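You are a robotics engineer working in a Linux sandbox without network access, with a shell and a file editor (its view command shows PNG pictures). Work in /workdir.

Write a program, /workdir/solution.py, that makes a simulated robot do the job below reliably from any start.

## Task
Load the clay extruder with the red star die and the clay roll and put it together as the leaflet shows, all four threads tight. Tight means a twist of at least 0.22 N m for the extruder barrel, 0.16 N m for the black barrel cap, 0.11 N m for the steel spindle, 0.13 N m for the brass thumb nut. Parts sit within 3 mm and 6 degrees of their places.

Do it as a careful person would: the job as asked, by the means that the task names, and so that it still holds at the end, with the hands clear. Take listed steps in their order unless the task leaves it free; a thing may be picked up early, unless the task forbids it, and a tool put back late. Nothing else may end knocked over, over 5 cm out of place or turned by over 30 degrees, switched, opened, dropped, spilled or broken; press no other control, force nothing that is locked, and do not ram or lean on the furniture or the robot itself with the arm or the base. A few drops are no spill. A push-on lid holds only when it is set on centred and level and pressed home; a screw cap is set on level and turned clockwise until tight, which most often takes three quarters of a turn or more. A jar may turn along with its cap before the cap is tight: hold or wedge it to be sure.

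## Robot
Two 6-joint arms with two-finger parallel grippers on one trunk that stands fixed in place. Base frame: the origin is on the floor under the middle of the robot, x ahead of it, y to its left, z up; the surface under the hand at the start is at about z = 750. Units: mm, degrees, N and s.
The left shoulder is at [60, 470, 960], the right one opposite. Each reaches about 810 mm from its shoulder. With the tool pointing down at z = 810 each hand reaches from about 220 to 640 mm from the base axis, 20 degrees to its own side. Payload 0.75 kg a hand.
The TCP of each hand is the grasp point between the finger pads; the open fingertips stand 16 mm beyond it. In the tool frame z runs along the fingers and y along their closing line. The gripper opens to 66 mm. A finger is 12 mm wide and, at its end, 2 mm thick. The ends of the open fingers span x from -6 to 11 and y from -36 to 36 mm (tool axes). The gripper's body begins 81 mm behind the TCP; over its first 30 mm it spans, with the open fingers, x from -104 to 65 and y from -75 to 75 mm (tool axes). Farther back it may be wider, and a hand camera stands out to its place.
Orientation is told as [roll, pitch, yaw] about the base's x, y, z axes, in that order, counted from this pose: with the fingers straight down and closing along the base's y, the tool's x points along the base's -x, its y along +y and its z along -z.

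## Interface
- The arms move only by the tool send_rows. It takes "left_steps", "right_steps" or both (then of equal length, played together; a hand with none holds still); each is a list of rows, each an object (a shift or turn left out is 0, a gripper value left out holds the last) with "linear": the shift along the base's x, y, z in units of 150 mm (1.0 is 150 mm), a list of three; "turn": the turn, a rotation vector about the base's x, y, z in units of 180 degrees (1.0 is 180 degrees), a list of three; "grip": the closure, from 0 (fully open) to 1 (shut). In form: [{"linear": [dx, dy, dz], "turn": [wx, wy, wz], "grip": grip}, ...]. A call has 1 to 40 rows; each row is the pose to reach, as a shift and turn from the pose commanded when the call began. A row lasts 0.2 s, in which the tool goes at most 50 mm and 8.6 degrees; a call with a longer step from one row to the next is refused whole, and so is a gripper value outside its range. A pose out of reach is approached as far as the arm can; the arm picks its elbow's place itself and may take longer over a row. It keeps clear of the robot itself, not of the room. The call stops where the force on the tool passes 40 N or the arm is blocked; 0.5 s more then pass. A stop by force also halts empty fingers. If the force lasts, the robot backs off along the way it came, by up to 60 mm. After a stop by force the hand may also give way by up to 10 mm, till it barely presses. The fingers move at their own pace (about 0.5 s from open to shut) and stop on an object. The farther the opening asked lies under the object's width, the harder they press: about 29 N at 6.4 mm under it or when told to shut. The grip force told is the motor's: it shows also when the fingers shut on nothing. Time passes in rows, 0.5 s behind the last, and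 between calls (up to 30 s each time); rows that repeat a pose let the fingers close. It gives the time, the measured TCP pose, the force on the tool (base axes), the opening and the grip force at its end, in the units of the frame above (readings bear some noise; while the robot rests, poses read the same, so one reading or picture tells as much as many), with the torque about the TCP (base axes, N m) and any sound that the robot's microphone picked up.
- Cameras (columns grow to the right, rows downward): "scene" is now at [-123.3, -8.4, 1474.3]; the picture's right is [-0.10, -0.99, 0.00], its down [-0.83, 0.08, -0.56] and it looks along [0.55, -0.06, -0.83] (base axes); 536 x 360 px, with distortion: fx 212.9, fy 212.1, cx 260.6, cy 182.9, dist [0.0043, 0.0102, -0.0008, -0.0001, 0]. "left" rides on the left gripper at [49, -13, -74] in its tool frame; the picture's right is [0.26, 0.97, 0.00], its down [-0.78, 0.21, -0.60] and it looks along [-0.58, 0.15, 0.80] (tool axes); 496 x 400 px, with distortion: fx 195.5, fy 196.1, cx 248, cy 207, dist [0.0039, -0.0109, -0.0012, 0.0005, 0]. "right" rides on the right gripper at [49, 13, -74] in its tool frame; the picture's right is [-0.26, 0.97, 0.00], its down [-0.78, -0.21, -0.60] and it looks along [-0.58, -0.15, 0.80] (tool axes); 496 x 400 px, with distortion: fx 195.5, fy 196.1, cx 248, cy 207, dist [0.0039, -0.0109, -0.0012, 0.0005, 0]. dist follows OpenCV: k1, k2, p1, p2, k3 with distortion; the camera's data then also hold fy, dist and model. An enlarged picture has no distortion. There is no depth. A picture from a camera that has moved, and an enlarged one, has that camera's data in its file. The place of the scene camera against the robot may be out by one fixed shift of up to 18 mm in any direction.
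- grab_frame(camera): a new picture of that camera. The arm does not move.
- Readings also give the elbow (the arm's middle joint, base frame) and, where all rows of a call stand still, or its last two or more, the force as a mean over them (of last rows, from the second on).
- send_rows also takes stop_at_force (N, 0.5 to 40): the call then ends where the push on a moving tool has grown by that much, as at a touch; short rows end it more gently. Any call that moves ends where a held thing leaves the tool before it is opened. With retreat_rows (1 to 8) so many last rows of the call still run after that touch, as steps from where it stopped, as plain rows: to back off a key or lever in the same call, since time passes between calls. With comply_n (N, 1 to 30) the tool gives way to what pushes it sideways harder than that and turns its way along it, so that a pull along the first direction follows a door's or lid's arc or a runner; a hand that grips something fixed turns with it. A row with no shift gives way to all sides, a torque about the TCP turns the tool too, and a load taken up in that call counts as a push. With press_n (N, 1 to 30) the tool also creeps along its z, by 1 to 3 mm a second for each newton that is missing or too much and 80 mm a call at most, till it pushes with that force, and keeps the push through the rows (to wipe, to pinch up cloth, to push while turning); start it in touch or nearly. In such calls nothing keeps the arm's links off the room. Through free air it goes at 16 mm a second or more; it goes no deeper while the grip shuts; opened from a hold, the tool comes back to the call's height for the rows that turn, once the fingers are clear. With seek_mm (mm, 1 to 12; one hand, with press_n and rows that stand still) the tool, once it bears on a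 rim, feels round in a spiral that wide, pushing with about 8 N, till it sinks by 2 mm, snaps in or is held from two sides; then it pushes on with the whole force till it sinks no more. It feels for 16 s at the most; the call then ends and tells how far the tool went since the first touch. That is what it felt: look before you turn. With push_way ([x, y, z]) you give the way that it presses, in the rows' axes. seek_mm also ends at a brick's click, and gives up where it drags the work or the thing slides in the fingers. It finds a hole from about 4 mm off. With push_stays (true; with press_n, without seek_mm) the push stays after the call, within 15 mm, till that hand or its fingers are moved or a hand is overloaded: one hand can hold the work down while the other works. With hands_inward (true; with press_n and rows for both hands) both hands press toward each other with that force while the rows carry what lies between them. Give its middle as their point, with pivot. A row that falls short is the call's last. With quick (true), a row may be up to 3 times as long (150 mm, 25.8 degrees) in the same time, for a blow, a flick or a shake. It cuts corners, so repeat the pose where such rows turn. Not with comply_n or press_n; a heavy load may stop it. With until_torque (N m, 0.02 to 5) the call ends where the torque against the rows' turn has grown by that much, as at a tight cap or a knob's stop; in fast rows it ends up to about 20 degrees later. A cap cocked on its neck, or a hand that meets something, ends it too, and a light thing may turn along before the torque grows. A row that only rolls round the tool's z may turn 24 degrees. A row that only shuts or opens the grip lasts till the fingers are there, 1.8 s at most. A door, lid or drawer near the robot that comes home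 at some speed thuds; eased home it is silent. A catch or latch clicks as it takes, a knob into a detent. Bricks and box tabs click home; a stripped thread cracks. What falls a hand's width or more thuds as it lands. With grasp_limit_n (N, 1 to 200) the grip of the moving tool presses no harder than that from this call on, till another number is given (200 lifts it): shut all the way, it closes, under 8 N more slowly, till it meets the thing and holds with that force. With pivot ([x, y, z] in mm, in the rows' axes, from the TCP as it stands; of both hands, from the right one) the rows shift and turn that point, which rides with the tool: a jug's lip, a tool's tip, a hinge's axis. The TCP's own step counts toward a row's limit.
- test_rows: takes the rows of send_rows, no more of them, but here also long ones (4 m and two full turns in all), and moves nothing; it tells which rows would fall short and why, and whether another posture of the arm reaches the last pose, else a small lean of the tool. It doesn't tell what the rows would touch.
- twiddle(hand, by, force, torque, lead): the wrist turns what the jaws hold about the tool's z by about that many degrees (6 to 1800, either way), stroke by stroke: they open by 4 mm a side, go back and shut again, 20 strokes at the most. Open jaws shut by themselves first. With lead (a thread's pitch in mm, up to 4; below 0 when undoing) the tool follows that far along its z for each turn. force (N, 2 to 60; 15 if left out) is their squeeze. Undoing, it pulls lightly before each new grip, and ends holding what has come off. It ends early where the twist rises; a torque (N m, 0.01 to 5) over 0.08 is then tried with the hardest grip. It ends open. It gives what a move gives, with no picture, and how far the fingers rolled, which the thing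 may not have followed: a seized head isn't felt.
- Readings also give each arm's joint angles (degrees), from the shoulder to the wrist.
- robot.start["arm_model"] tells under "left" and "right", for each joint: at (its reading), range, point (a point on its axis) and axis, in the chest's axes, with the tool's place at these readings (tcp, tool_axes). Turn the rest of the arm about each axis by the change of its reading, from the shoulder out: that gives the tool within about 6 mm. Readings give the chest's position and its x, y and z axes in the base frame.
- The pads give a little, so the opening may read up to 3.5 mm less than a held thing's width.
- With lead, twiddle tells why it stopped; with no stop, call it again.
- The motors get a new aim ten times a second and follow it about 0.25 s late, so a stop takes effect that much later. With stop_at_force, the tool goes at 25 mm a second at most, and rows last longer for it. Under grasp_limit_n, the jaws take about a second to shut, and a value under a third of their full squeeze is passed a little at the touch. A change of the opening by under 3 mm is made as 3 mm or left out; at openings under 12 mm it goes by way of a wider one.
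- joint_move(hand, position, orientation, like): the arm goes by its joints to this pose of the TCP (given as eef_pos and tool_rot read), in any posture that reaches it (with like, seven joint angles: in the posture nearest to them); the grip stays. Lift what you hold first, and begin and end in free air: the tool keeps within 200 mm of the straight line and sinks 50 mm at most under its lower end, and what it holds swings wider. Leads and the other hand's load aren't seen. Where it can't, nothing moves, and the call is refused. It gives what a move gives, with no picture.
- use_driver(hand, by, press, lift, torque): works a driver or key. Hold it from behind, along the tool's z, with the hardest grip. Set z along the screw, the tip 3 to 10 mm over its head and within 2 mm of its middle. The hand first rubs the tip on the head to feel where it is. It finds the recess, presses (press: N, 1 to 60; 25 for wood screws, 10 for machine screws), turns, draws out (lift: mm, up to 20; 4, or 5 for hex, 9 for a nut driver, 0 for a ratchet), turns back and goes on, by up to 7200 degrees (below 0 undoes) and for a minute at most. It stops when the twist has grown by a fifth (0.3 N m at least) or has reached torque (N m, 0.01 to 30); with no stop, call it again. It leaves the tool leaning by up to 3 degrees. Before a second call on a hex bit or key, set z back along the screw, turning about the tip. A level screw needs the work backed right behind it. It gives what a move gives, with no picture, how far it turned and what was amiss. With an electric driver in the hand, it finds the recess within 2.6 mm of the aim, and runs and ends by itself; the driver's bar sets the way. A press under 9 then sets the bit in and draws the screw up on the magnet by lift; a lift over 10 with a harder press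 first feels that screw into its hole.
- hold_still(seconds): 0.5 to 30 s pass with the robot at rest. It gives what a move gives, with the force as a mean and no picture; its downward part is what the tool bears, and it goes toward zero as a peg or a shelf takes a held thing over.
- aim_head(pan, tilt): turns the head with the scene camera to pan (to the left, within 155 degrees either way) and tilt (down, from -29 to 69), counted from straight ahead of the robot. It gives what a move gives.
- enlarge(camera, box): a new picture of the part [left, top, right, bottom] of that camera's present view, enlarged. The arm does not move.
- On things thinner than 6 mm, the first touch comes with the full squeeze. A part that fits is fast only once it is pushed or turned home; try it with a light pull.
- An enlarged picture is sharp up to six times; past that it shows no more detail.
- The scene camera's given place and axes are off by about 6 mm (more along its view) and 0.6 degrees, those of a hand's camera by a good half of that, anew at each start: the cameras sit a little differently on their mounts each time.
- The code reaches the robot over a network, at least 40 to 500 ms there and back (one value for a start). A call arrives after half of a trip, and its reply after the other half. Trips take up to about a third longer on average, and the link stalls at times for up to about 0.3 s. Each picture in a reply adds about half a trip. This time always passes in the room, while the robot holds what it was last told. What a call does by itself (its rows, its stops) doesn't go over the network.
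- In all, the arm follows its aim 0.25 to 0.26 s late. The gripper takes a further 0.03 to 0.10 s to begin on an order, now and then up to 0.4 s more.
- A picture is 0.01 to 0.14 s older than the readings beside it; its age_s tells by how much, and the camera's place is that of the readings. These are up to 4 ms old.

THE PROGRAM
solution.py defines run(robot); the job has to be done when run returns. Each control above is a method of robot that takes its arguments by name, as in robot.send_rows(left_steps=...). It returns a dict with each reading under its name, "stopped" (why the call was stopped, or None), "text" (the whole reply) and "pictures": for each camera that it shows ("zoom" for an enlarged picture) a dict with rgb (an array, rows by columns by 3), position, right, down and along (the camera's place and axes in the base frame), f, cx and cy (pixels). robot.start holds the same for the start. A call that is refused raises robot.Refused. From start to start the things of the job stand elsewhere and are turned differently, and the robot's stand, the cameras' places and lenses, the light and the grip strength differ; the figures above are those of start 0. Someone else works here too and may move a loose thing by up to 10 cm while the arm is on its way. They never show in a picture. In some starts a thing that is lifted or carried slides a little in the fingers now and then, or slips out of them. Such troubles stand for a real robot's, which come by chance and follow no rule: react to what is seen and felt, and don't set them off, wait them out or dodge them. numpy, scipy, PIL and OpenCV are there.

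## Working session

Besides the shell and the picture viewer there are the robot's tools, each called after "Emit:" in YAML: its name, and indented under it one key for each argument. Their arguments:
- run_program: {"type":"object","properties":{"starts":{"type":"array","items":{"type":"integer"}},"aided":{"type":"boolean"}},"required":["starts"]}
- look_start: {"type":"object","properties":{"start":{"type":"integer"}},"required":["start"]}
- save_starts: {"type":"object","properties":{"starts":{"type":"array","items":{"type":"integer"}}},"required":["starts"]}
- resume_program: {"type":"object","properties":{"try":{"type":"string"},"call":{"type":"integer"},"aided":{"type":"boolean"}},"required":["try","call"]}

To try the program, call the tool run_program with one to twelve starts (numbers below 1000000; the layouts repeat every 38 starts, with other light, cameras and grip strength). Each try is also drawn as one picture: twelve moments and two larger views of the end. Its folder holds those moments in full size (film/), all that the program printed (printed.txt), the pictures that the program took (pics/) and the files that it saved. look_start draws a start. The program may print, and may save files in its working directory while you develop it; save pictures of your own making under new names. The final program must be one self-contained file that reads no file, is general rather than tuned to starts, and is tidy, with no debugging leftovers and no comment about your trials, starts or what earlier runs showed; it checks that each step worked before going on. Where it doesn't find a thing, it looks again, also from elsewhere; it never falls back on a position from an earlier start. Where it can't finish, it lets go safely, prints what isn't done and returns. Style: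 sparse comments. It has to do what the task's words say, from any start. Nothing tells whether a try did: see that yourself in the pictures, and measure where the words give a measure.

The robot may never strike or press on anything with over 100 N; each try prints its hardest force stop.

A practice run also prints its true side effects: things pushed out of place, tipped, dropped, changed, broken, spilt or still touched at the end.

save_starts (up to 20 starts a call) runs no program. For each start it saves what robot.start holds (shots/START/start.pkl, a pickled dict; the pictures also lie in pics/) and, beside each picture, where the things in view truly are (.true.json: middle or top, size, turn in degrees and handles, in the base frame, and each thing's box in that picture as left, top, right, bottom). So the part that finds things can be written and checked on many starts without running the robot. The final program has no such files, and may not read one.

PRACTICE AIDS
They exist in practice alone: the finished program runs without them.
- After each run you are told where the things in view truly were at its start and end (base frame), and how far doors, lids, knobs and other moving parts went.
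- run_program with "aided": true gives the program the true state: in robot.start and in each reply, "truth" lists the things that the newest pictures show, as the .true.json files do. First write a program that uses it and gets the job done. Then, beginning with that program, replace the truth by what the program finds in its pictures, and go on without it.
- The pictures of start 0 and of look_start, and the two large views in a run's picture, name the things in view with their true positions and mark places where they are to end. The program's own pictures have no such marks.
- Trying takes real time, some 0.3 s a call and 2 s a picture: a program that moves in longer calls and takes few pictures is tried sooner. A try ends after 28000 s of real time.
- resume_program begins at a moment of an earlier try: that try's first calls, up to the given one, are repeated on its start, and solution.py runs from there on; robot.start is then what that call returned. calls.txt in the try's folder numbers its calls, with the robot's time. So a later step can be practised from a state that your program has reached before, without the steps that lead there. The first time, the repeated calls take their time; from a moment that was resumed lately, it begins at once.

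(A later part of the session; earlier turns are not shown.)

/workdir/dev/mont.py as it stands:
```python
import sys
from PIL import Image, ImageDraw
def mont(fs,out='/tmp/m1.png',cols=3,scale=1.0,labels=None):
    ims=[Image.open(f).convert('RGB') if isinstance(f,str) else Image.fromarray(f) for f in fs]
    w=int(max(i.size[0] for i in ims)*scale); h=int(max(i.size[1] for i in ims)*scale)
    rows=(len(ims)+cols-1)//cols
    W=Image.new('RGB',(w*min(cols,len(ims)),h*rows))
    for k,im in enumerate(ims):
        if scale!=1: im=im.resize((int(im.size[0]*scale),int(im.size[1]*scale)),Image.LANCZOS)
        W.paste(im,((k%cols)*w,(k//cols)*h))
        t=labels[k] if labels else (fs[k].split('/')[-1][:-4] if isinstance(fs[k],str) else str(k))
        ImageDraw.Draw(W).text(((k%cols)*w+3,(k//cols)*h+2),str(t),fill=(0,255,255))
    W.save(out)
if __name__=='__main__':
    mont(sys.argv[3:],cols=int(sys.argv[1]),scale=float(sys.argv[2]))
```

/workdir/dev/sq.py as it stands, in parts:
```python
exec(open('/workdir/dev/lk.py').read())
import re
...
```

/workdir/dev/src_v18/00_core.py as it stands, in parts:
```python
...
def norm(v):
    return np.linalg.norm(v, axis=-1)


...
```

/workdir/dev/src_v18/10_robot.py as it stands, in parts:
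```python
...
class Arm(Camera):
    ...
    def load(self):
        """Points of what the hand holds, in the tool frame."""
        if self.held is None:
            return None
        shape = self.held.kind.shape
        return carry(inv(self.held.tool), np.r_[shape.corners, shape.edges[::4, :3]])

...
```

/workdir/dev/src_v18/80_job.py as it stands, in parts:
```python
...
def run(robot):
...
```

Emit:
run_program:
  starts: [402,403,404,405,418,420,421,422,423,424,425,437]

```text
start 402: the program ran to its end; ended at 1438 s after 764 calls; force stops 0; side effects: none; picture: runs/077_start402/film.png
truly, at the start (base frame, mm): extruder stand middle [486.0, -23.0, 797.0], turned -19.0 degrees; red star die middle [444.0, 401.0, 769.0], turned 7.0 degrees; red clay roll middle [435.0, 148.0, 788.0], turned 135.0 degrees; brass piston middle [307.0, 190.0, 772.0], turned 7.0 degrees; orange handle bar middle [330.0, -74.0, 766.0], turned -112.0 degrees; white catch slide middle [332.0, 84.0, 768.0], turned -1.0 degrees; extruder barrel middle [518.0, 330.0, 783.0], turned 127.0 degrees; black barrel cap middle [582.0, -258.0, 780.0], turned -171.0 degrees; steel spindle middle [498.0, -212.0, 775.0], turned 151.0 degrees; brass thumb nut middle [413.0, -174.0, 766.0], turned -140.0 degrees; blue round die middle [335.0, 244.0, 769.0], turned -91.0 degrees; extruder ware board middle [427.0, 83.0, 763.0], turned -91.0 degrees; yellow square die middle [337.0, 394.0, 769.0], turned -91.0 degrees; extruder leaflet middle [732.0, 74.0, 883.0], turned -93.0 degrees
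truly, at the end (base frame, mm): extruder stand middle [490.0, -19.0, 797.0], turned -19.0 degrees; red star die middle [491.0, -19.0, 835.0], turned 122.0 degrees; red clay roll middle [490.0, -18.0, 872.0], turned -140.0 degrees; orange handle bar middle [490.0, -19.0, 979.0], turned -117.0 degrees; white catch slide middle [486.0, -33.0, 780.0], turned -20.0 degrees; extruder barrel middle [490.0, -19.0, 868.0], turned 88.0 degrees; black barrel cap middle [490.0, -19.0, 923.0], turned 153.0 degrees; steel spindle middle [490.0, -19.0, 960.0], turned -122.0 degrees; brass thumb nut middle [490.0, -19.0, 991.0], turned -45.0 degrees; yellow square die middle [338.0, 395.0, 769.0], turned -91.0 degrees; blue round die middle [336.0, 245.0, 769.0], turned -91.0 degrees
The extruder is loaded and put together.

start 403: the program ran to its end; ended at 1213 s after 800 calls; force stops 0; side effects: none; picture: runs/077_start403/film.png
truly, at the start (base frame, mm): extruder stand middle [510.0, -82.0, 797.0], turned 88.0 degrees; red star die middle [288.0, 176.0, 769.0], turned -98.0 degrees; red clay roll middle [548.0, 162.0, 788.0], turned -10.0 degrees; brass piston middle [397.0, 193.0, 772.0], turned -164.0 degrees; orange handle bar middle [302.0, -29.0, 766.0], turned -123.0 degrees; white catch slide middle [413.0, -398.0, 768.0], turned 89.0 degrees; extruder barrel middle [424.0, 65.0, 783.0], turned -151.0 degrees; black barrel cap middle [558.0, -391.0, 780.0], turned 18.0 degrees; steel spindle middle [387.0, -283.0, 775.0], turned -42.0 degrees; brass thumb nut middle [290.0, -170.0, 766.0], turned -33.0 degrees; blue round die middle [345.0, 90.0, 769.0], turned -90.0 degrees; yellow square die middle [345.0, 240.0, 769.0], turned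 -90.0 degrees; extruder ware board middle [440.0, -70.0, 763.0], turned -90.0 degrees; extruder leaflet middle [724.0, -15.0, 883.0], turned -90.0 degrees
truly, at the end (base frame, mm): extruder stand middle [509.0, -82.0, 797.0], turned 88.0 degrees; red clay roll middle [508.0, -83.0, 872.0], turned 46.0 degrees; brass piston middle [508.0, -83.0, 912.0], turned -171.0 degrees; orange handle bar middle [508.0, -82.0, 979.0], turned -141.0 degrees; white catch slide middle [523.0, -83.0, 780.0], turned 88.0 degrees; extruder barrel middle [509.0, -82.0, 868.0], turned -179.0 degrees; black barrel cap middle [509.0, -82.0, 923.0], turned 36.0 degrees; steel spindle middle [509.0, -82.0, 960.0], turned -143.0 degrees; brass thumb nut middle [509.0, -82.0, 991.0], turned 162.0 degrees; yellow square die middle [345.0, 240.0, 769.0], turned -90.0 degrees
The extruder is loaded and put together.

start 404: the program ran to its end; ended at 1403 s after 831 calls; force stops 0; side effects: none; picture: runs/077_start404/film.png
truly, at the start (base frame, mm): extruder stand middle [553.0, -48.0, 797.0], turned -90.0 degrees; red star die middle [586.0, 235.0, 769.0], turned -131.0 degrees; red clay roll middle [603.0, 116.0, 788.0], turned 31.0 degrees; brass piston middle [516.0, 295.0, 772.0], turned -13.0 degrees; orange handle bar middle [339.0, -148.0, 766.0], turned -127.0 degrees; white catch slide middle [402.0, 49.0, 768.0], turned -173.0 degrees; extruder barrel middle [330.0, 167.0, 778.0], turned 110.0 degrees; black barrel cap middle [613.0, -362.0, 780.0], turned -135.0 degrees; steel spindle middle [491.0, -318.0, 775.0], turned 20.0 degrees; brass thumb nut middle [527.0, -232.0, 766.0], turned -7.0 degrees; blue round die middle [396.0,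 139.0, 769.0], turned -91.0 degrees; yellow square die middle [395.0, 290.0, 769.0], turned -90.0 degrees; extruder ware board middle [490.0, -20.0, 763.0], turned -90.0 degrees
truly, at the end (base frame, mm): extruder stand middle [555.0, -49.0, 797.0], turned -90.0 degrees; red star die middle [555.0, -49.0, 835.0], turned 136.0 degrees; red clay roll middle [555.0, -50.0, 872.0], turned -33.0 degrees; brass piston middle [554.0, -49.0, 912.0], turned -32.0 degrees; orange handle bar middle [555.0, -49.0, 979.0], turned -147.0 degrees; white catch slide middle [540.0, -48.0, 780.0], turned 90.0 degrees; extruder barrel middle [555.0, -49.0, 868.0], turned 117.0 degrees; black barrel cap middle [555.0, -49.0, 923.0], turned -41.0 degrees; steel spindle middle [555.0, -49.0, 960.0], turned -145.0 degrees; brass thumb nut middle [555.0, -49.0, 991.0], turned 96.0 degrees; yellow square die middle [395.0, 290.0, 769.0], turned -90.0 degrees; blue round die middle [397.0, 139.0, 769.0], turned -91.0 degrees
Setback: the spindle is not where it was.
The extruder is loaded and put together.

start 405: the program ran to its end; ended at 1569 s after 782 calls; force stops 0; side effects: none; picture: runs/077_start405/film.png
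truly, at the start (base frame, mm): extruder stand middle [550.0, 30.0, 797.0], turned -90.0 degrees; red star die middle [610.0, 259.0, 769.0], turned -25.0 degrees; red clay roll middle [609.0, -89.0, 788.0], turned -24.0 degrees; brass piston middle [320.0, 151.0, 767.0], turned -40.0 degrees; orange handle bar middle [507.0, -256.0, 766.0], turned -155.0 degrees; white catch slide middle [548.0, 163.0, 768.0], turned -101.0 degrees; extruder barrel middle [428.0, 123.0, 783.0], turned -4.0 degrees; black barrel cap middle [646.0, -254.0, 780.0], turned 174.0 degrees; steel spindle middle [337.0, -68.0, 775.0], turned -171.0 degrees; brass thumb nut middle [337.0, 96.0, 766.0], turned 37.0 degrees; blue round die middle [395.0, 190.0, 769.0], turned -90.0 degrees; extruder ware board middle [490.0, 30.0, 763.0], turned -90.0 degrees; yellow square die middle [395.0, 340.0, 769.0], turned -90.0 degrees
truly, at the end (base frame, mm): extruder stand middle [563.0, 19.0, 797.0], turned -92.0 degrees; red star die middle [562.0, 19.0, 835.0], turned -59.0 degrees; orange handle bar middle [563.0, 19.0, 979.0], turned -118.0 degrees; white catch slide middle [548.0, 18.0, 780.0], turned -92.0 degrees; extruder barrel middle [563.0, 19.0, 868.0], turned 102.0 degrees; black barrel cap middle [563.0, 19.0, 923.0], turned 163.0 degrees; steel spindle middle [563.0, 19.0, 960.0], turned -122.0 degrees; brass thumb nut middle [563.0, 19.0, 991.0], turned 57.0 degrees; yellow square die middle [398.0, 338.0, 769.0], turned -90.0 degrees; blue round die middle [397.0, 188.0, 769.0], turned -90.0 degrees
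The extruder is loaded and put together.

start 418: the program ran to its end; ended at 1255 s after 793 calls; force stops 0; side effects: none; picture: runs/077_start418/film.png
truly, at the start (base frame, mm): extruder stand middle [500.0, 30.0, 797.0], turned -90.0 degrees; red star die middle [268.0, 109.0, 760.0], turned 124.0 degrees; red clay roll middle [421.0, 201.0, 788.0], turned 33.0 degrees; brass piston middle [266.0, 322.0, 767.0], turned -178.0 degrees; orange handle bar middle [378.0, -221.0, 766.0], turned 77.0 degrees; white catch slide middle [351.0, -46.0, 768.0], turned -105.0 degrees; extruder barrel middle [486.0, 363.0, 783.0], turned -162.0 degrees; black barrel cap middle [472.0, -307.0, 780.0], turned -116.0 degrees; steel spindle middle [299.0, -248.0, 775.0], turned 30.0 degrees; brass thumb nut middle [478.0, -207.0, 766.0], turned -12.0 degrees; blue round die middle [345.0, 190.0, 769.0], turned -90.0 degrees; extruder ware board middle [440.0, 30.0, 763.0], turned -90.0 degrees; yellow square die middle [345.0, 340.0, 769.0], turned -90.0 degrees; extruder leaflet middle [718.0, -7.0, 883.0], turned -89.0 degrees
truly, at the end (base frame, mm): extruder stand middle [503.0, 27.0, 797.0], turned -93.0 degrees; red clay roll middle [502.0, 27.0, 872.0], turned 152.0 degrees; orange handle bar middle [503.0, 27.0, 979.0], turned 93.0 degrees; white catch slide middle [488.0, 28.0, 780.0], turned 88.0 degrees; extruder barrel middle [503.0, 27.0, 868.0], turned 138.0 degrees; black barrel cap middle [503.0, 27.0, 923.0], turned 157.0 degrees; steel spindle middle [503.0, 27.0, 960.0], turned -86.0 degrees; brass thumb nut middle [503.0, 27.0, 991.0], turned 105.0 degrees; yellow square die middle [345.0, 340.0, 769.0], turned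 -90.0 degrees; blue round die middle [345.0, 190.0, 769.0], turned -90.0 degrees
The extruder is loaded and put together.

start 420: the program ran to its end; ended at 1342 s after 786 calls; force stops 0; side effects: none; picture: runs/077_start420/film.png
truly, at the start (base frame, mm): extruder stand middle [500.0, -70.0, 797.0], turned -90.0 degrees; red star die middle [494.0, 162.0, 769.0], turned 93.0 degrees; red clay roll middle [562.0, 145.0, 788.0], turned 16.0 degrees; brass piston middle [417.0, 236.0, 772.0], turned 147.0 degrees; orange handle bar middle [411.0, -317.0, 766.0], turned -142.0 degrees; white catch slide middle [345.0, -70.0, 768.0], turned 0.0 degrees; extruder barrel middle [484.0, 59.0, 783.0], turned -123.0 degrees; black barrel cap middle [508.0, -387.0, 780.0], turned 10.0 degrees; steel spindle middle [289.0, -181.0, 775.0], turned 139.0 degrees; brass thumb nut middle [270.0, -10.0, 762.0], turned 107.0 degrees; blue round die middle [345.0, 90.0, 769.0], turned -90.0 degrees; yellow square die middle [345.0, 240.0, 769.0], turned -90.0 degrees; extruder ware board middle [440.0, -70.0, 763.0], turned -90.0 degrees; extruder leaflet middle [736.0, -43.0, 883.0], turned -92.0 degrees
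truly, at the end (base frame, mm): extruder stand middle [500.0, -69.0, 797.0], turned -90.0 degrees; red star die middle [500.0, -70.0, 835.0], turned 145.0 degrees; red clay roll middle [500.0, -69.0, 872.0], turned -58.0 degrees; brass piston middle [500.0, -69.0, 912.0], turned 4.0 degrees; orange handle bar middle [500.0, -69.0, 979.0], turned 33.0 degrees; white catch slide middle [485.0, -69.0, 780.0], turned -90.0 degrees; extruder barrel middle [500.0, -69.0, 868.0], turned 123.0 degrees; black barrel cap middle [500.0, -69.0, 923.0], turned 28.0 degrees; steel spindle middle [500.0, -69.0, 960.0], turned -149.0 degrees; brass thumb nut middle [500.0, -69.0, 991.0], turned -36.0 degrees; yellow square die middle [345.0, 240.0, 769.0], turned -90.0 degrees; blue round die middle [284.0, 117.0, 769.0], turned -113.0 degrees
Setback: the left arm: stopped (left hand): the held thing left the tool; the commanded pose is now the measured one.
The extruder is loaded and put together.

start 421: the program ran to its end; ended at 1286 s after 833 calls; force stops 0; side effects: none; picture: runs/077_start421/film.png
truly, at the start (base frame, mm): extruder stand middle [500.0, 130.0, 797.0], turned -90.0 degrees; red star die middle [559.0, 427.0, 769.0], turned -148.0 degrees; red clay roll middle [554.0, 364.0, 788.0], turned -116.0 degrees; brass piston middle [356.0, 366.0, 772.0], turned -43.0 degrees; orange handle bar middle [491.0, -115.0, 766.0], turned -93.0 degrees; white catch slide middle [361.0, 194.0, 768.0], turned 153.0 degrees; extruder barrel middle [537.0, 256.0, 783.0], turned -128.0 degrees; black barrel cap middle [284.0, 39.0, 780.0], turned -122.0 degrees; steel spindle middle [424.0, -179.0, 775.0], turned 121.0 degrees; brass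 thumb nut middle [461.0, 5.0, 766.0], turned 81.0 degrees; extruder ware board middle [440.0, 130.0, 763.0], turned -90.0 degrees; blue round die middle [345.0, 290.0, 769.0], turned -90.0 degrees; yellow square die middle [345.0, 440.0, 769.0], turned -90.0 degrees; extruder leaflet middle [731.0, 97.0, 883.0], turned -96.0 degrees
truly, at the end (base frame, mm): extruder stand middle [500.0, 131.0, 797.0], turned -91.0 degrees; red star die middle [500.0, 131.0, 835.0], turned 177.0 degrees; red clay roll middle [500.0, 131.0, 872.0], turned -139.0 degrees; orange handle bar middle [500.0, 131.0, 979.0], turned -84.0 degrees; white catch slide middle [485.0, 130.0, 780.0], turned 90.0 degrees; extruder barrel middle [500.0, 131.0, 868.0], turned 128.0 degrees; black barrel cap middle [500.0, 131.0, 923.0], turned -108.0 degrees; steel spindle middle [500.0, 131.0, 960.0], turned -173.0 degrees; brass thumb nut middle [500.0, 131.0, 991.0], turned 57.0 degrees; yellow square die middle [345.0, 440.0, 769.0], turned -90.0 degrees; blue round die middle [345.0, 290.0, 769.0], turned -90.0 degrees
Setback: the spindle is not where it was.
The extruder is loaded and put together.

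start 422: the program ran to its end; ended at 1281 s after 838 calls; force stops 0; side effects: none; picture: runs/077_start422/film.png
truly, at the start (base frame, mm): extruder stand middle [500.0, 30.0, 797.0], turned -90.0 degrees; red star die middle [522.0, 343.0, 769.0], turned -101.0 degrees; red clay roll middle [541.0, 254.0, 788.0], turned 113.0 degrees; brass piston middle [269.0, 240.0, 767.0], turned -92.0 degrees; orange handle bar middle [511.0, -202.0, 766.0], turned -155.0 degrees; white catch slide middle [310.0, 50.0, 768.0], turned 141.0 degrees; extruder barrel middle [449.0, 281.0, 783.0], turned -31.0 degrees; black barrel cap middle [496.0, -323.0, 780.0], turned 31.0 degrees; steel spindle middle [484.0, -83.0, 775.0], turned -37.0 degrees; brass thumb nut middle [389.0, -60.0, 766.0], turned -93.0 degrees; blue round die middle [345.0, 190.0, 769.0], turned -90.0 degrees; yellow square die middle [345.0, 340.0, 769.0], turned -90.0 degrees; extruder ware board middle [440.0, 30.0, 763.0], turned -90.0 degrees; extruder leaflet middle [721.0, -14.0, 883.0], turned -94.0 degrees
truly, at the end (base frame, mm): extruder stand middle [503.0, 28.0, 797.0], turned -90.0 degrees; red star die middle [502.0, 28.0, 835.0], turned -129.0 degrees; red clay roll middle [504.0, 28.0, 872.0], turned 172.0 degrees; orange handle bar middle [503.0, 28.0, 979.0], turned -26.0 degrees; white catch slide middle [488.0, 28.0, 780.0], turned -91.0 degrees; extruder barrel middle [503.0, 28.0, 868.0], turned 150.0 degrees; black barrel cap middle [503.0, 28.0, 923.0], turned 119.0 degrees; steel spindle middle [503.0, 28.0, 960.0], turned -121.0 degrees; brass thumb nut middle [503.0, 28.0, 991.0], turned -80.0 degrees; yellow square die middle [346.0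, 339.0, 769.0], turned -90.0 degrees; blue round die middle [346.0, 189.0, 769.0], turned -90.0 degrees
Setback: the right arm: stopped in row 8 (right hand): the held thing left the tool; the commanded pose is now the measured one.
The extruder is loaded and put together.

start 423: the program ran to its end; ended at 1341 s after 818 calls; force stops 0; side effects: none; picture: runs/077_start423/film.png
truly, at the start (base frame, mm): extruder stand middle [550.0, 30.0, 797.0], turned -90.0 degrees; red star die middle [571.0, 341.0, 769.0], turned 173.0 degrees; red clay roll middle [569.0, 245.0, 788.0], turned 35.0 degrees; brass piston middle [312.0, 298.0, 762.0], turned -83.0 degrees; orange handle bar middle [445.0, -92.0, 766.0], turned 11.0 degrees; white catch slide middle [341.0, -156.0, 768.0], turned 176.0 degrees; extruder barrel middle [511.0, 173.0, 783.0], turned 40.0 degrees; black barrel cap middle [571.0, -160.0, 780.0], turned -22.0 degrees; steel spindle middle [510.0, -296.0, 775.0], turned -49.0 degrees; brass thumb nut middle [438.0, -194.0, 766.0], turned 144.0 degrees; blue round die middle [395.0, 190.0, 769.0], turned -90.0 degrees; yellow square die middle [395.0, 340.0, 769.0], turned -90.0 degrees; extruder ware board middle [490.0, 30.0, 763.0], turned -90.0 degrees; extruder leaflet middle [777.0, -12.0, 883.0], turned -88.0 degrees
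truly, at the end (base frame, mm): extruder stand middle [551.0, 30.0, 797.0], turned -91.0 degrees; red star die middle [551.0, 31.0, 835.0], turned -125.0 degrees; red clay roll middle [551.0, 31.0, 872.0], turned 98.0 degrees; orange handle bar middle [552.0, 31.0, 979.0], turned -178.0 degrees; white catch slide middle [536.0, 30.0, 780.0], turned -92.0 degrees; extruder barrel middle [551.0, 30.0, 868.0], turned 145.0 degrees; black barrel cap middle [551.0, 30.0, 923.0], turned -68.0 degrees; brass thumb nut middle [551.0, 30.0, 991.0], turned 164.0 degrees; yellow square die middle [396.0, 340.0, 769.0], turned -90.0 degrees; blue round die middle [396.0, 190.0, 769.0], turned -90.0 degrees
The extruder is loaded and put together.

start 424: the program ran to its end; ended at 1338 s after 802 calls; force stops 0; side effects: none; picture: runs/077_start424/film.png
truly, at the start (base frame, mm): extruder stand middle [500.0, 30.0, 797.0], turned -90.0 degrees; red star die middle [555.0, 256.0, 769.0], turned 133.0 degrees; red clay roll middle [527.0, 339.0, 788.0], turned 54.0 degrees; brass piston middle [425.0, 150.0, 772.0], turned 1.0 degrees; orange handle bar middle [365.0, -136.0, 766.0], turned 69.0 degrees; white catch slide middle [323.0, 93.0, 768.0], turned 59.0 degrees; extruder barrel middle [506.0, 157.0, 783.0], turned 6.0 degrees; black barrel cap middle [564.0, -93.0, 780.0], turned -175.0 degrees; steel spindle middle [298.0, -268.0, 775.0], turned -19.0 degrees; brass thumb nut middle [598.0, -231.0, 766.0], turned -148.0 degrees; blue round die middle [345.0, 190.0, 769.0], turned -90.0 degrees; extruder ware board middle [440.0, 30.0, 763.0], turned -90.0 degrees; yellow square die middle [345.0, 340.0, 769.0], turned -90.0 degrees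; extruder leaflet middle [711.0, 34.0, 883.0], turned -91.0 degrees
truly, at the end (base frame, mm): extruder stand middle [500.0, 31.0, 797.0], turned -90.0 degrees; red star die middle [501.0, 30.0, 835.0], turned 114.0 degrees; red clay roll middle [500.0, 30.0, 872.0], turned 126.0 degrees; brass piston middle [500.0, 31.0, 912.0], turned 95.0 degrees; orange handle bar middle [500.0, 31.0, 979.0], turned 58.0 degrees; white catch slide middle [486.0, 32.0, 780.0], turned -90.0 degrees; extruder barrel middle [500.0, 31.0, 868.0], turned 99.0 degrees; black barrel cap middle [500.0, 31.0, 923.0], turned 100.0 degrees; steel spindle middle [500.0, 31.0, 960.0], turned -121.0 degrees; brass thumb nut middle [500.0, 31.0, 991.0], turned 164.0 degrees; yellow square die middle [345.0, 340.0, 769.0], turned -90.0 degrees; blue round die middle [345.0, 190.0, 769.0], turned -90.0 degrees
Setback: the barrel cap is not where it was.
The extruder is loaded and put together.

start 425: the program ran to its end; ended at 1225 s after 776 calls; force stops 0; side effects: none; picture: runs/077_start425/film.png
truly, at the start (base frame, mm): extruder stand middle [477.0, -38.0, 797.0], turned 77.0 degrees; red star die middle [397.0, 293.0, 769.0], turned -37.0 degrees; red clay roll middle [557.0, 252.0, 788.0], turned -156.0 degrees; brass piston middle [315.0, 140.0, 772.0], turned 31.0 degrees; orange handle bar middle [303.0, -240.0, 766.0], turned -104.0 degrees; white catch slide middle [467.0, 196.0, 768.0], turned 94.0 degrees; extruder barrel middle [408.0, 379.0, 783.0], turned 118.0 degrees; black barrel cap middle [553.0, -291.0, 780.0], turned 174.0 degrees; steel spindle middle [537.0, -173.0, 775.0], turned 115.0 degrees; brass thumb nut middle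 [387.0, -189.0, 766.0], turned -34.0 degrees; blue round die middle [335.0, 196.0, 769.0], turned -89.0 degrees; extruder ware board middle [432.0, 37.0, 763.0], turned -89.0 degrees; yellow square die middle [333.0, 346.0, 769.0], turned -89.0 degrees; extruder leaflet middle [731.0, 47.0, 883.0], turned -96.0 degrees
truly, at the end (base frame, mm): extruder stand middle [477.0, -36.0, 797.0], turned 76.0 degrees; red star die middle [476.0, -36.0, 835.0], turned 153.0 degrees; red clay roll middle [476.0, -36.0, 872.0], turned -101.0 degrees; orange handle bar middle [477.0, -36.0, 979.0], turned 62.0 degrees; white catch slide middle [491.0, -40.0, 780.0], turned -104.0 degrees; extruder barrel middle [477.0, -36.0, 868.0], turned 75.0 degrees; black barrel cap middle [477.0, -36.0, 923.0], turned -159.0 degrees; steel spindle middle [477.0, -36.0, 960.0], turned -122.0 degrees; brass thumb nut middle [477.0, -36.0, 991.0], turned -174.0 degrees; yellow square die middle [334.0, 346.0, 769.0], turned -89.0 degrees; blue round die middle [335.0, 196.0, 769.0], turned -89.0 degrees
The extruder is loaded and put together.

start 437: the program ran to its end; ended at 1537 s after 804 calls; force stops 0; side effects: none; picture: runs/077_start437/film.png
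truly, at the start (base frame, mm): extruder stand middle [550.0, -20.0, 797.0], turned -90.0 degrees; red star die middle [621.0, 258.0, 769.0], turned -106.0 degrees; red clay roll middle [624.0, 144.0, 788.0], turned -63.0 degrees; brass piston middle [311.0, 122.0, 762.0], turned 169.0 degrees; orange handle bar middle [500.0, -336.0, 766.0], turned 130.0 degrees; white catch slide middle [370.0, -15.0, 768.0], turned 118.0 degrees; extruder barrel middle [463.0, 298.0, 783.0], turned 13.0 degrees; black barrel cap middle [525.0, -179.0, 780.0], turned 92.0 degrees; steel spindle middle [309.0, -254.0, 765.0], turned -103.0 degrees; brass thumb nut middle [450.0, -141.0, 766.0], turned -19.0 degrees; blue round die middle [395.0, 140.0, 769.0], turned -90.0 degrees; yellow square die middle [395.0, 290.0, 769.0], turned -90.0 degrees; extruder ware board middle [490.0, -20.0, 763.0], turned -90.0 degrees; extruder leaflet middle [788.0, 18.0, 883.0], turned -83.0 degrees
truly, at the end (base frame, mm): extruder stand middle [552.0, -21.0, 797.0], turned -91.0 degrees; red star die middle [552.0, -21.0, 835.0], turned -65.0 degrees; red clay roll middle [553.0, -20.0, 872.0], turned -37.0 degrees; brass piston middle [553.0, -21.0, 912.0], turned -53.0 degrees; orange handle bar middle [552.0, -21.0, 979.0], turned 30.0 degrees; white catch slide middle [537.0, -20.0, 780.0], turned 90.0 degrees; extruder barrel middle [552.0, -21.0, 868.0], turned 171.0 degrees; black barrel cap middle [552.0, -21.0, 923.0], turned 32.0 degrees; steel spindle middle [552.0, -21.0, 960.0], turned -150.0 degrees; brass thumb nut middle [552.0, -21.0, 991.0], turned -93.0 degrees; yellow square die middle [396.0, 290.0, 769.0], turned -90.0 degrees; blue round die middle [396.0, 140.0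, 769.0], turned -90.0 degrees
The extruder is loaded and put together.
```

View /workdir/runs/077_start420/film.png

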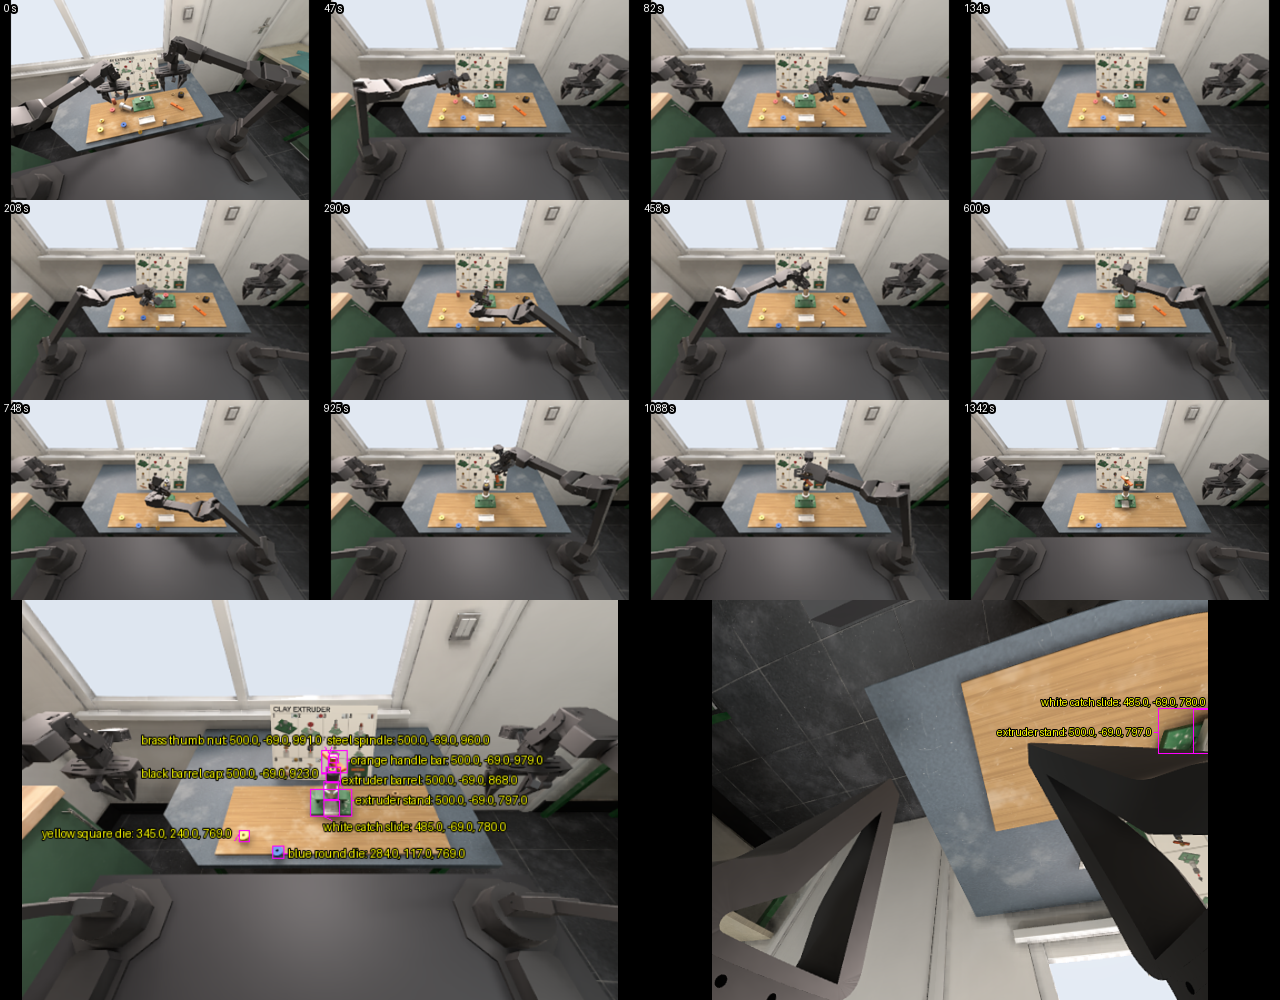

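View /workdir/runs/077_start405/film.png

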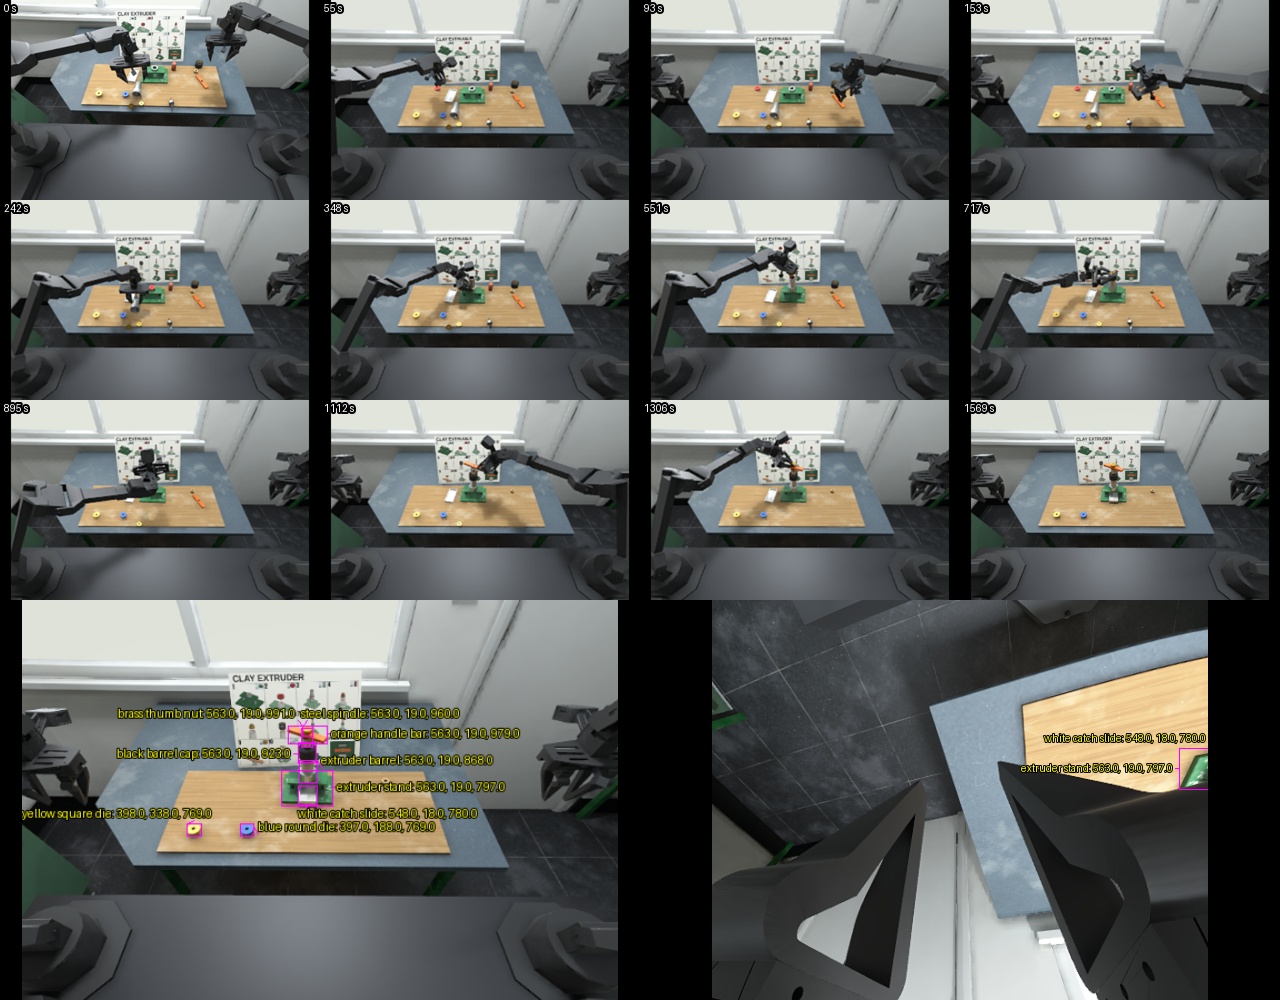

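```bash
cd /workdir/runs; ls 077_start420 077_start420/film; cat 077_start420/printed.txt; grep -vE "send_rows|hold_still|joint_move|enlarge|grab_frame" 077_start420/calls.txt | head; ls 077_start420/pics | grep -v json | grep -v zoom | tr '\n' ' '
```

```text
077_start420:
calls.txt
film
film.png
pics
printed.txt
solution.py

077_start420/film:
00_0s.png
01_47s.png
02_82s.png
03_134s.png
04_208s.png
05_290s.png
06_458s.png
07_600s.png
08_748s.png
09_925s.png
10_1088s.png
11_1342s.png
Setback: the left arm: stopped (left hand): the held thing left the tool; the commanded pose is now the measured one.
The extruder is loaded and put together.
3 5.2 s aim_head
000_left.png 000_right.png 000_scene.png 005_scene.png 017_left.png 021_left.png 024_left.png 029_left.png 033_left.png 037_left.png 040_left.png 044_left.png 048_left.png 052_left.png 056_left.png 059_left.png 064_right.png 068_right.png 072_right.png 076_right.png 080_right.png 084_right.png 087_right.png 091_right.png 095_right.png 098_right.png 102_right.png 105_right.png 
```

```bash
cd /workdir/runs/077_start420; awk '$2>128 && $2<215' calls.txt | awk '{printf "%s:%s:%s ", $1,$2,substr($4,1,5)}'; echo; ls pics | grep png | awk -F_ '$1>105 && $1<230' | tr '\n' ' '; python3 - <<'E'
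import json,glob
for f in sorted(glob.glob('pics/*_zoom.json')):
    n=int(f.split('/')[1][:3])
    if 105<n<215:
        j=json.load(open(f)); print(n,[round(x) for x in j['position']],round(j['cx']),round(j['cy']),end=' | ')
E
```

```text
81:128.2:hold_ 82:128.4:grab_ 83:130.1:joint 84:131.3:hold_ 85:131.5:grab_ 86:133.7:joint 87:133.9:enlar 88:134.2:enlar 89:134.5:enlar 90:134.8:enlar 91:135.1:enlar 92:135.4:enlar 93:135.7:enlar 94:136.0:enlar 95:139.5:send_ 96:141.8:joint 97:143.0:hold_ 98:143.2:enlar 99:144.8:send_ 100:145.9:send_ 101:147.0:send_ 102:148.3:send_ 103:149.4:send_ 104:150.5:send_ 105:151.6:send_ 106:152.8:send_ 107:154.6:send_ 108:156.9:send_ 109:158.2:hold_ 110:159.4:hold_ 111:159.6:enlar 112:161.6:joint 113:163.9:joint 114:165.1:hold_ 115:165.3:enlar 116:166.6:joint 117:167.7:hold_ 118:169.0:hold_ 119:169.2:enlar 120:170.6:send_ 121:171.8:send_ 122:172.9:send_ 123:174.2:send_ 124:175.6:send_ 125:176.7:send_ 126:177.9:hold_ 127:178.1:enlar 128:179.5:send_ 129:180.8:send_ 130:183.3:send_ 131:185.5:joint 132:185.7:enlar 133:186.0:enlar 134:186.3:enlar 135:186.6:enlar 136:186.8:enlar 137:187.1:enlar 138:187.4:enlar 139:187.8:enlar 140:189.8:enlar 141:190.2:enlar 142:190.5:enlar 143:190.8:enlar 144:191.1:enlar 145:191.4:enlar 146:191.8:enlar 147:192.0:enlar 148:192.3:enlar 149:197.3:send_ 150:199.5:joint 151:200.7:hold_ 152:200.9:enlar 153:202.5:send_ 154:203.7:send_ 155:205.0:send_ 156:206.1:send_ 157:207.2:send_ 158:208.5:send_ 159:209.6:send_ 160:210.9:send_ 161:213.3:send_ 162:214.5:hold_ 
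107_zoom.png 109_zoom.png 110_zoom.png 111_zoom.png 112_zoom.png 113_zoom.png 114_zoom.png 115_zoom.png 120_zoom.png 135_zoom.png 139_zoom.png 144_zoom.png 153_zoom.png 159_zoom.png 160_zoom.png 161_zoom.png 162_zoom.png 163_zoom.png 164_zoom.png 165_zoom.png 166_zoom.png 167_zoom.png 168_zoom.png 169_zoom.png 170_zoom.png 171_zoom.png 172_zoom.png 173_zoom.png 174_zoom.png 175_zoom.png 180_zoom.png 193_zoom.png 202_zoom.png 203_zoom.png 204_zoom.png 205_zoom.png 206_zoom.png 207_zoom.png 208_zoom.png 209_zoom.png 210_zoom.png 212_zoom.png 213_zoom.png 214_zoom.png 215_zoom.png 216_zoom.png 217_zoom.png 218_zoom.png 222_zoom.png 107 [-115, 0, 1484] -328 -6 | 109 [-115, 0, 1484] -28 -18 | 110 [-115, 0, 1484] 334 -18 | 111 [-115, 0, 1484] 683 -18 | 112 [-115, 0, 1484] -286 208 | 113 [-115, 0, 1484] 11 202 | 114 [-115, 0, 1484] 325 202 | 115 [-115, 0, 1484] 627 202 | 120 [513, 279, 865] 215 600 | 135 [504, 255, 866] 251 358 | 139 [452, -5, 894] 272 454 | 144 [434, -5, 908] 243 363 | 153 [436, -4, 883] 245 363 | 159 [-115, 0, 1484] -328 -6 | 160 [-115, 0, 1484] -28 -18 | 161 [-115, 0, 1484] 334 -18 | 162 [-115, 0, 1484] 683 -18 | 163 [-115, 0, 1484] -286 208 | 164 [-115, 0, 1484] 11 202 | 165 [-115, 0, 1484] 325 202 | 166 [-115, 0, 1484] 627 202 | 167 [-115, 0, 1484] 168 255 | 168 [-115, 0, 1484] -328 -6 | 169 [-115, 0, 1484] -28 -18 | 170 [-115, 0, 1484] 334 -18 | 171 [-115, 0, 1484] 683 -18 | 172 [-115, 0, 1484] -286 208 | 173 [-115, 0, 1484] 11 202 | 174 [-115, 0, 1484] 325 202 | 175 [-115, 0, 1484] 627 202 | 180 [453, 108, 919] 210 375 | 193 [463, 115, 909] 196 282 | 202 [-115, 0, 1484] -328 -6 | 203 [-115, 0, 1484] -28 -18 | 204 [-115, 0, 1484] 334 -18 | 205 [-115, 0, 1484] 683 -18 | 206 [-115, 0, 1484] -286 208 | 207 [-115, 0, 1484] 11 202 | 208 [-115, 0, 1484] 325 202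 | 209 [-115, 0, 1484] 627 202 | 210 [-115, 0, 1484] -328 -6 | 212 [-115, 0, 1484] -28 -18 | 213 [-115, 0, 1484] 334 -18 | 214 [-115, 0, 1484] 683 -18 | 
```

```bash
cd /workdir/dev; P=../runs/077_start420/pics; Q=../runs/077_start405/pics; python3 mont.py 4 0.58 $P/113_zoom.png $P/120_zoom.png $P/139_zoom.png $P/144_zoom.png $P/164_zoom.png $P/180_zoom.png $P/193_zoom.png $P/207_zoom.png; cp /tmp/m1.png /tmp/m2.png; python3 - <<'E'
import json,glob
out=[]
for f in sorted(glob.glob('/workdir/runs/077_start405/pics/*_zoom.json')):
    n=int(f.split('/')[-1][:3]); j=json.load(open(f))
    if 250<n<480 and (j['position'][2]<1300 or j['f']>900): out.append(f.replace('.json','.png'))
import subprocess; print(len(out)); subprocess.run(['python3','mont.py','6','0.4']+out[:24])
E
```

```text
70
```

View /tmp/m2.png

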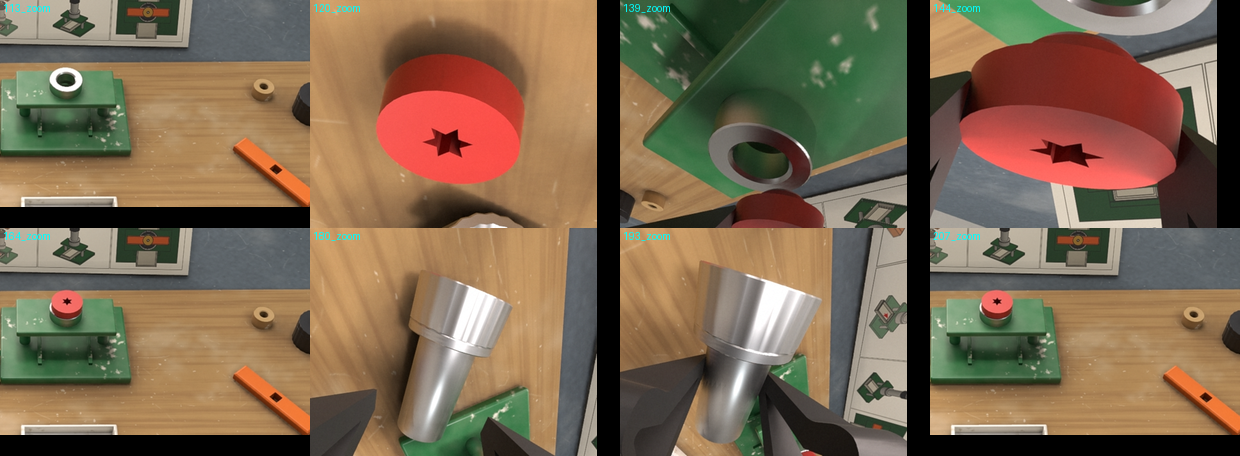

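View /tmp/m1.png

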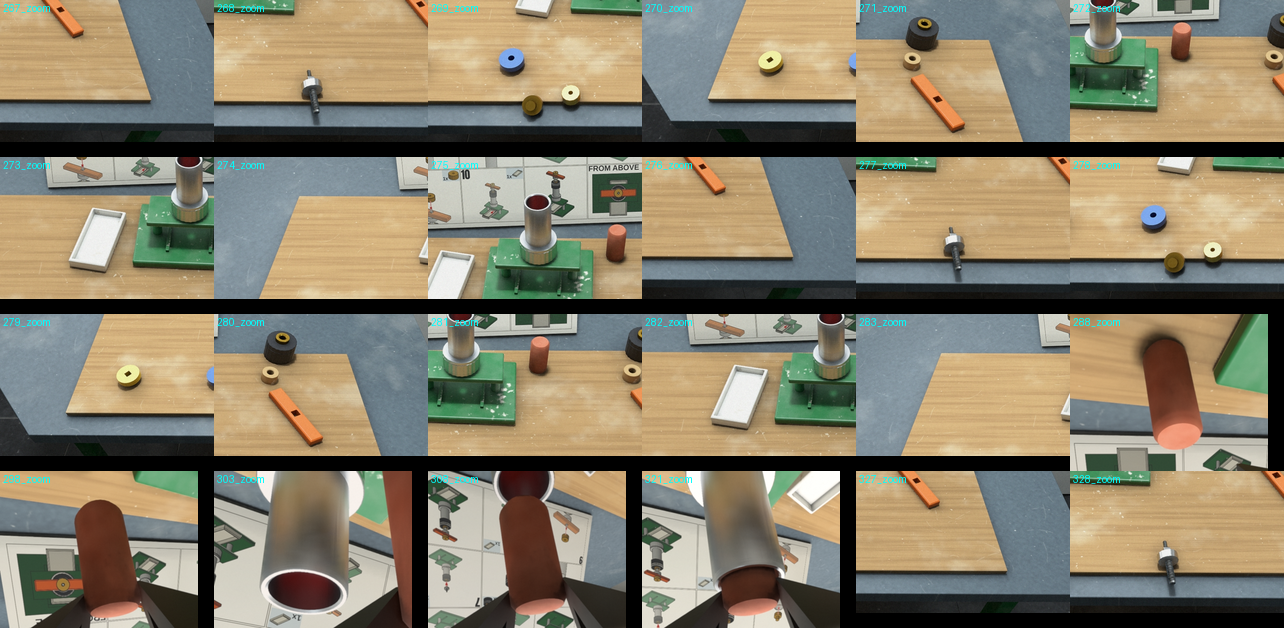

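```bash
cd /workdir/dev; P=../runs/077_start420/pics; L=$(python3 - <<'E'
import json,glob
out=[]
for f in sorted(glob.glob('/workdir/runs/077_start405/pics/*_zoom.json')):
    n=int(f.split('/')[-1][:3]); j=json.load(open(f))
    if 330<n<460 and j['position'][2]<1300: out.append(f.replace('.json','.png'))
print(*out[2:10])
E
); python3 mont.py 4 0.5 $P/110_zoom.png $P/161_zoom.png $P/170_zoom.png $P/204_zoom.png $L
```

```text
(no output)
```

View /tmp/m1.png

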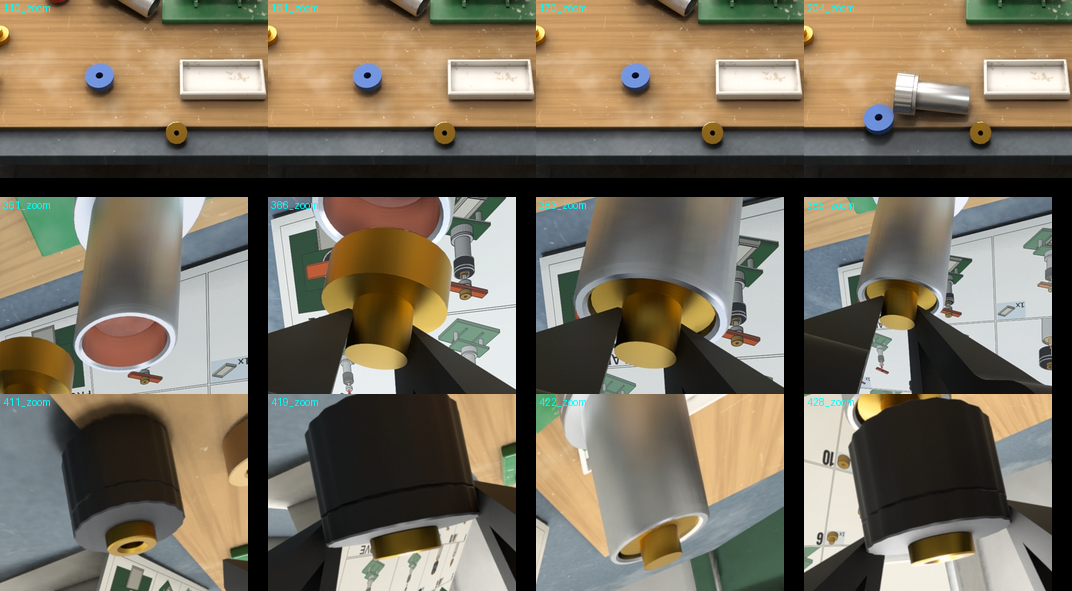

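```bash
cd /workdir/dev; cat > /tmp/c4.py <<'E'
exec(open('/workdir/dev/lk.py').read())
import os
n=0; moved=[]
for d in sorted(glob.glob('/workdir/runs/0[3-7]*')):
    fs=sorted(glob.glob(d+'/s[0-9]*.pkl'))
    if len(fs)<8: continue
    try: a,b=load(fs[0])[-1],load(fs[-1])[-1]
    except Exception as e: continue
    if not a or not b: continue
    n+=1
    for k in ('blue round die','yellow square die'):
        if k in a and k in b:
            m=norm(np.subtract(a[k]['centre'],b[k]['centre']))
            if m>8: moved.append((d[-12:],k,round(m)))
print(n,moved)
sc=collections.defaultdict(list)
for f in sorted(glob.glob('/workdir/runs/0[5-7]*/log.txt')):
    for l in open(f):
        if l.startswith('survey'):
            for s,e in re.findall(r'die([\d.]+)(\[\d+\])?',l): sc['die'].append((float(s),int(e[1:-1]) if e else 0,f[-20:-8]))
A=np.array([x[:2] for x in sc['die']]); print(len(A),np.percentile(A[:,0],[0,1,5,25,50]))
print([x for x in sc['die'] if x[1]>15][:60])
E
python3 /tmp/c4.py; sed -n 1,200p src/50_room.py | grep -n "def " 
```

```text
84 [('/055_start27', 'blue round die', 24), ('/055_start27', 'yellow square die', 25), ('056_start159', 'blue round die', 17), ('056_start159', 'yellow square die', 14)]
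5512 [0.32 0.39 0.94 1.19 1.22]
[(1.0, 23, '/055_start27'), (0.98, 23, '/055_start27'), (1.25, 23, '/055_start27'), (1.23, 23, '/055_start27'), (1.25, 23, '/055_start27'), (1.23, 23, '/055_start27'), (1.25, 23, '/055_start27'), (1.23, 23, '/055_start27'), (1.25, 23, '/055_start27'), (1.23, 23, '/055_start27'), (1.25, 23, '/055_start27'), (1.23, 23, '/055_start27'), (1.25, 23, '/055_start27'), (1.23, 23, '/055_start27'), (1.25, 23, '/055_start27'), (1.23, 23, '/055_start27'), (1.25, 23, '/055_start27'), (1.23, 23, '/055_start27'), (1.25, 23, '/055_start27'), (1.23, 23, '/055_start27'), (1.25, 23, '/055_start27'), (1.23, 23, '/055_start27'), (1.25, 23, '/055_start27'), (1.23, 23, '/055_start27'), (1.25, 23, '/055_start27'), (1.23, 23, '/055_start27'), (1.25, 23, '/055_start27'), (1.23, 23, '/055_start27'), (1.25, 23, '/055_start27'), (1.23, 23, '/055_start27'), (0.39, 91, '/055_start66'), (0.44, 91, '/055_start66'), (0.43, 91, '/055_start66'), (0.46, 91, '/055_start66'), (0.46, 91, '/055_start66'), (0.45, 92, '/055_start66'), (0.44, 92, '/055_start66'), (0.46, 91, '/055_start66'), (0.48, 91, '/055_start66'), (0.49, 91, '/055_start66'), (0.52, 91, '/055_start66'), (0.52, 91, '/055_start66'), (0.45, 91, '/055_start66'), (0.44, 91, '/055_start66'), (0.46, 91, '/055_start66'), (0.45, 92, '/055_start66'), (0.46, 91, '/055_start66'), (0.45, 92, '/055_start66'), (0.45, 92, '/055_start66'), (0.47, 91, '/055_start66'), (0.44, 92, '/055_start66'), (0.43, 91, '/055_start66'), (0.93, 16, '056_start159'), (1.18, 16, '056_start159'), (1.18, 16, '056_start159'), (1.19, 17, '056_start159'), (1.19, 17, '056_start159'), (1.19, 17, '056_start159'), (1.19, 17, '056_start159'), (1.18, 17, '056_start159')]
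5:def loft(near, far):
10:def lattice(corners, step):
38:def finger_screens(tool, width):
42:def hand_points(width):
52:    def __init__(self, frame, arms):
59:    def terraces(self):
64:    def clearance(self, shape, T, moves=np.zeros((1, 3))):
72:    def edge_near(self, point, within):
83:    def tipped(self, poses, spot, within, tilts):
88:    def things(self, but=()):
91:    def obstacles(self, arm, but=(), parked=False):
102:    def gaps(points, needs, solids, most=30.0):
112:    def arm_gaps(self, arm, q, width, solids, load=None):
121:    def passable(self, arm, a, b, ends, margin):
128:    def route(self, arm, goal):
147:    def postures_above(arm, q):
158:def shortest_way(lengths, passable):
178:def within_limits(q, margin=3.0):
```

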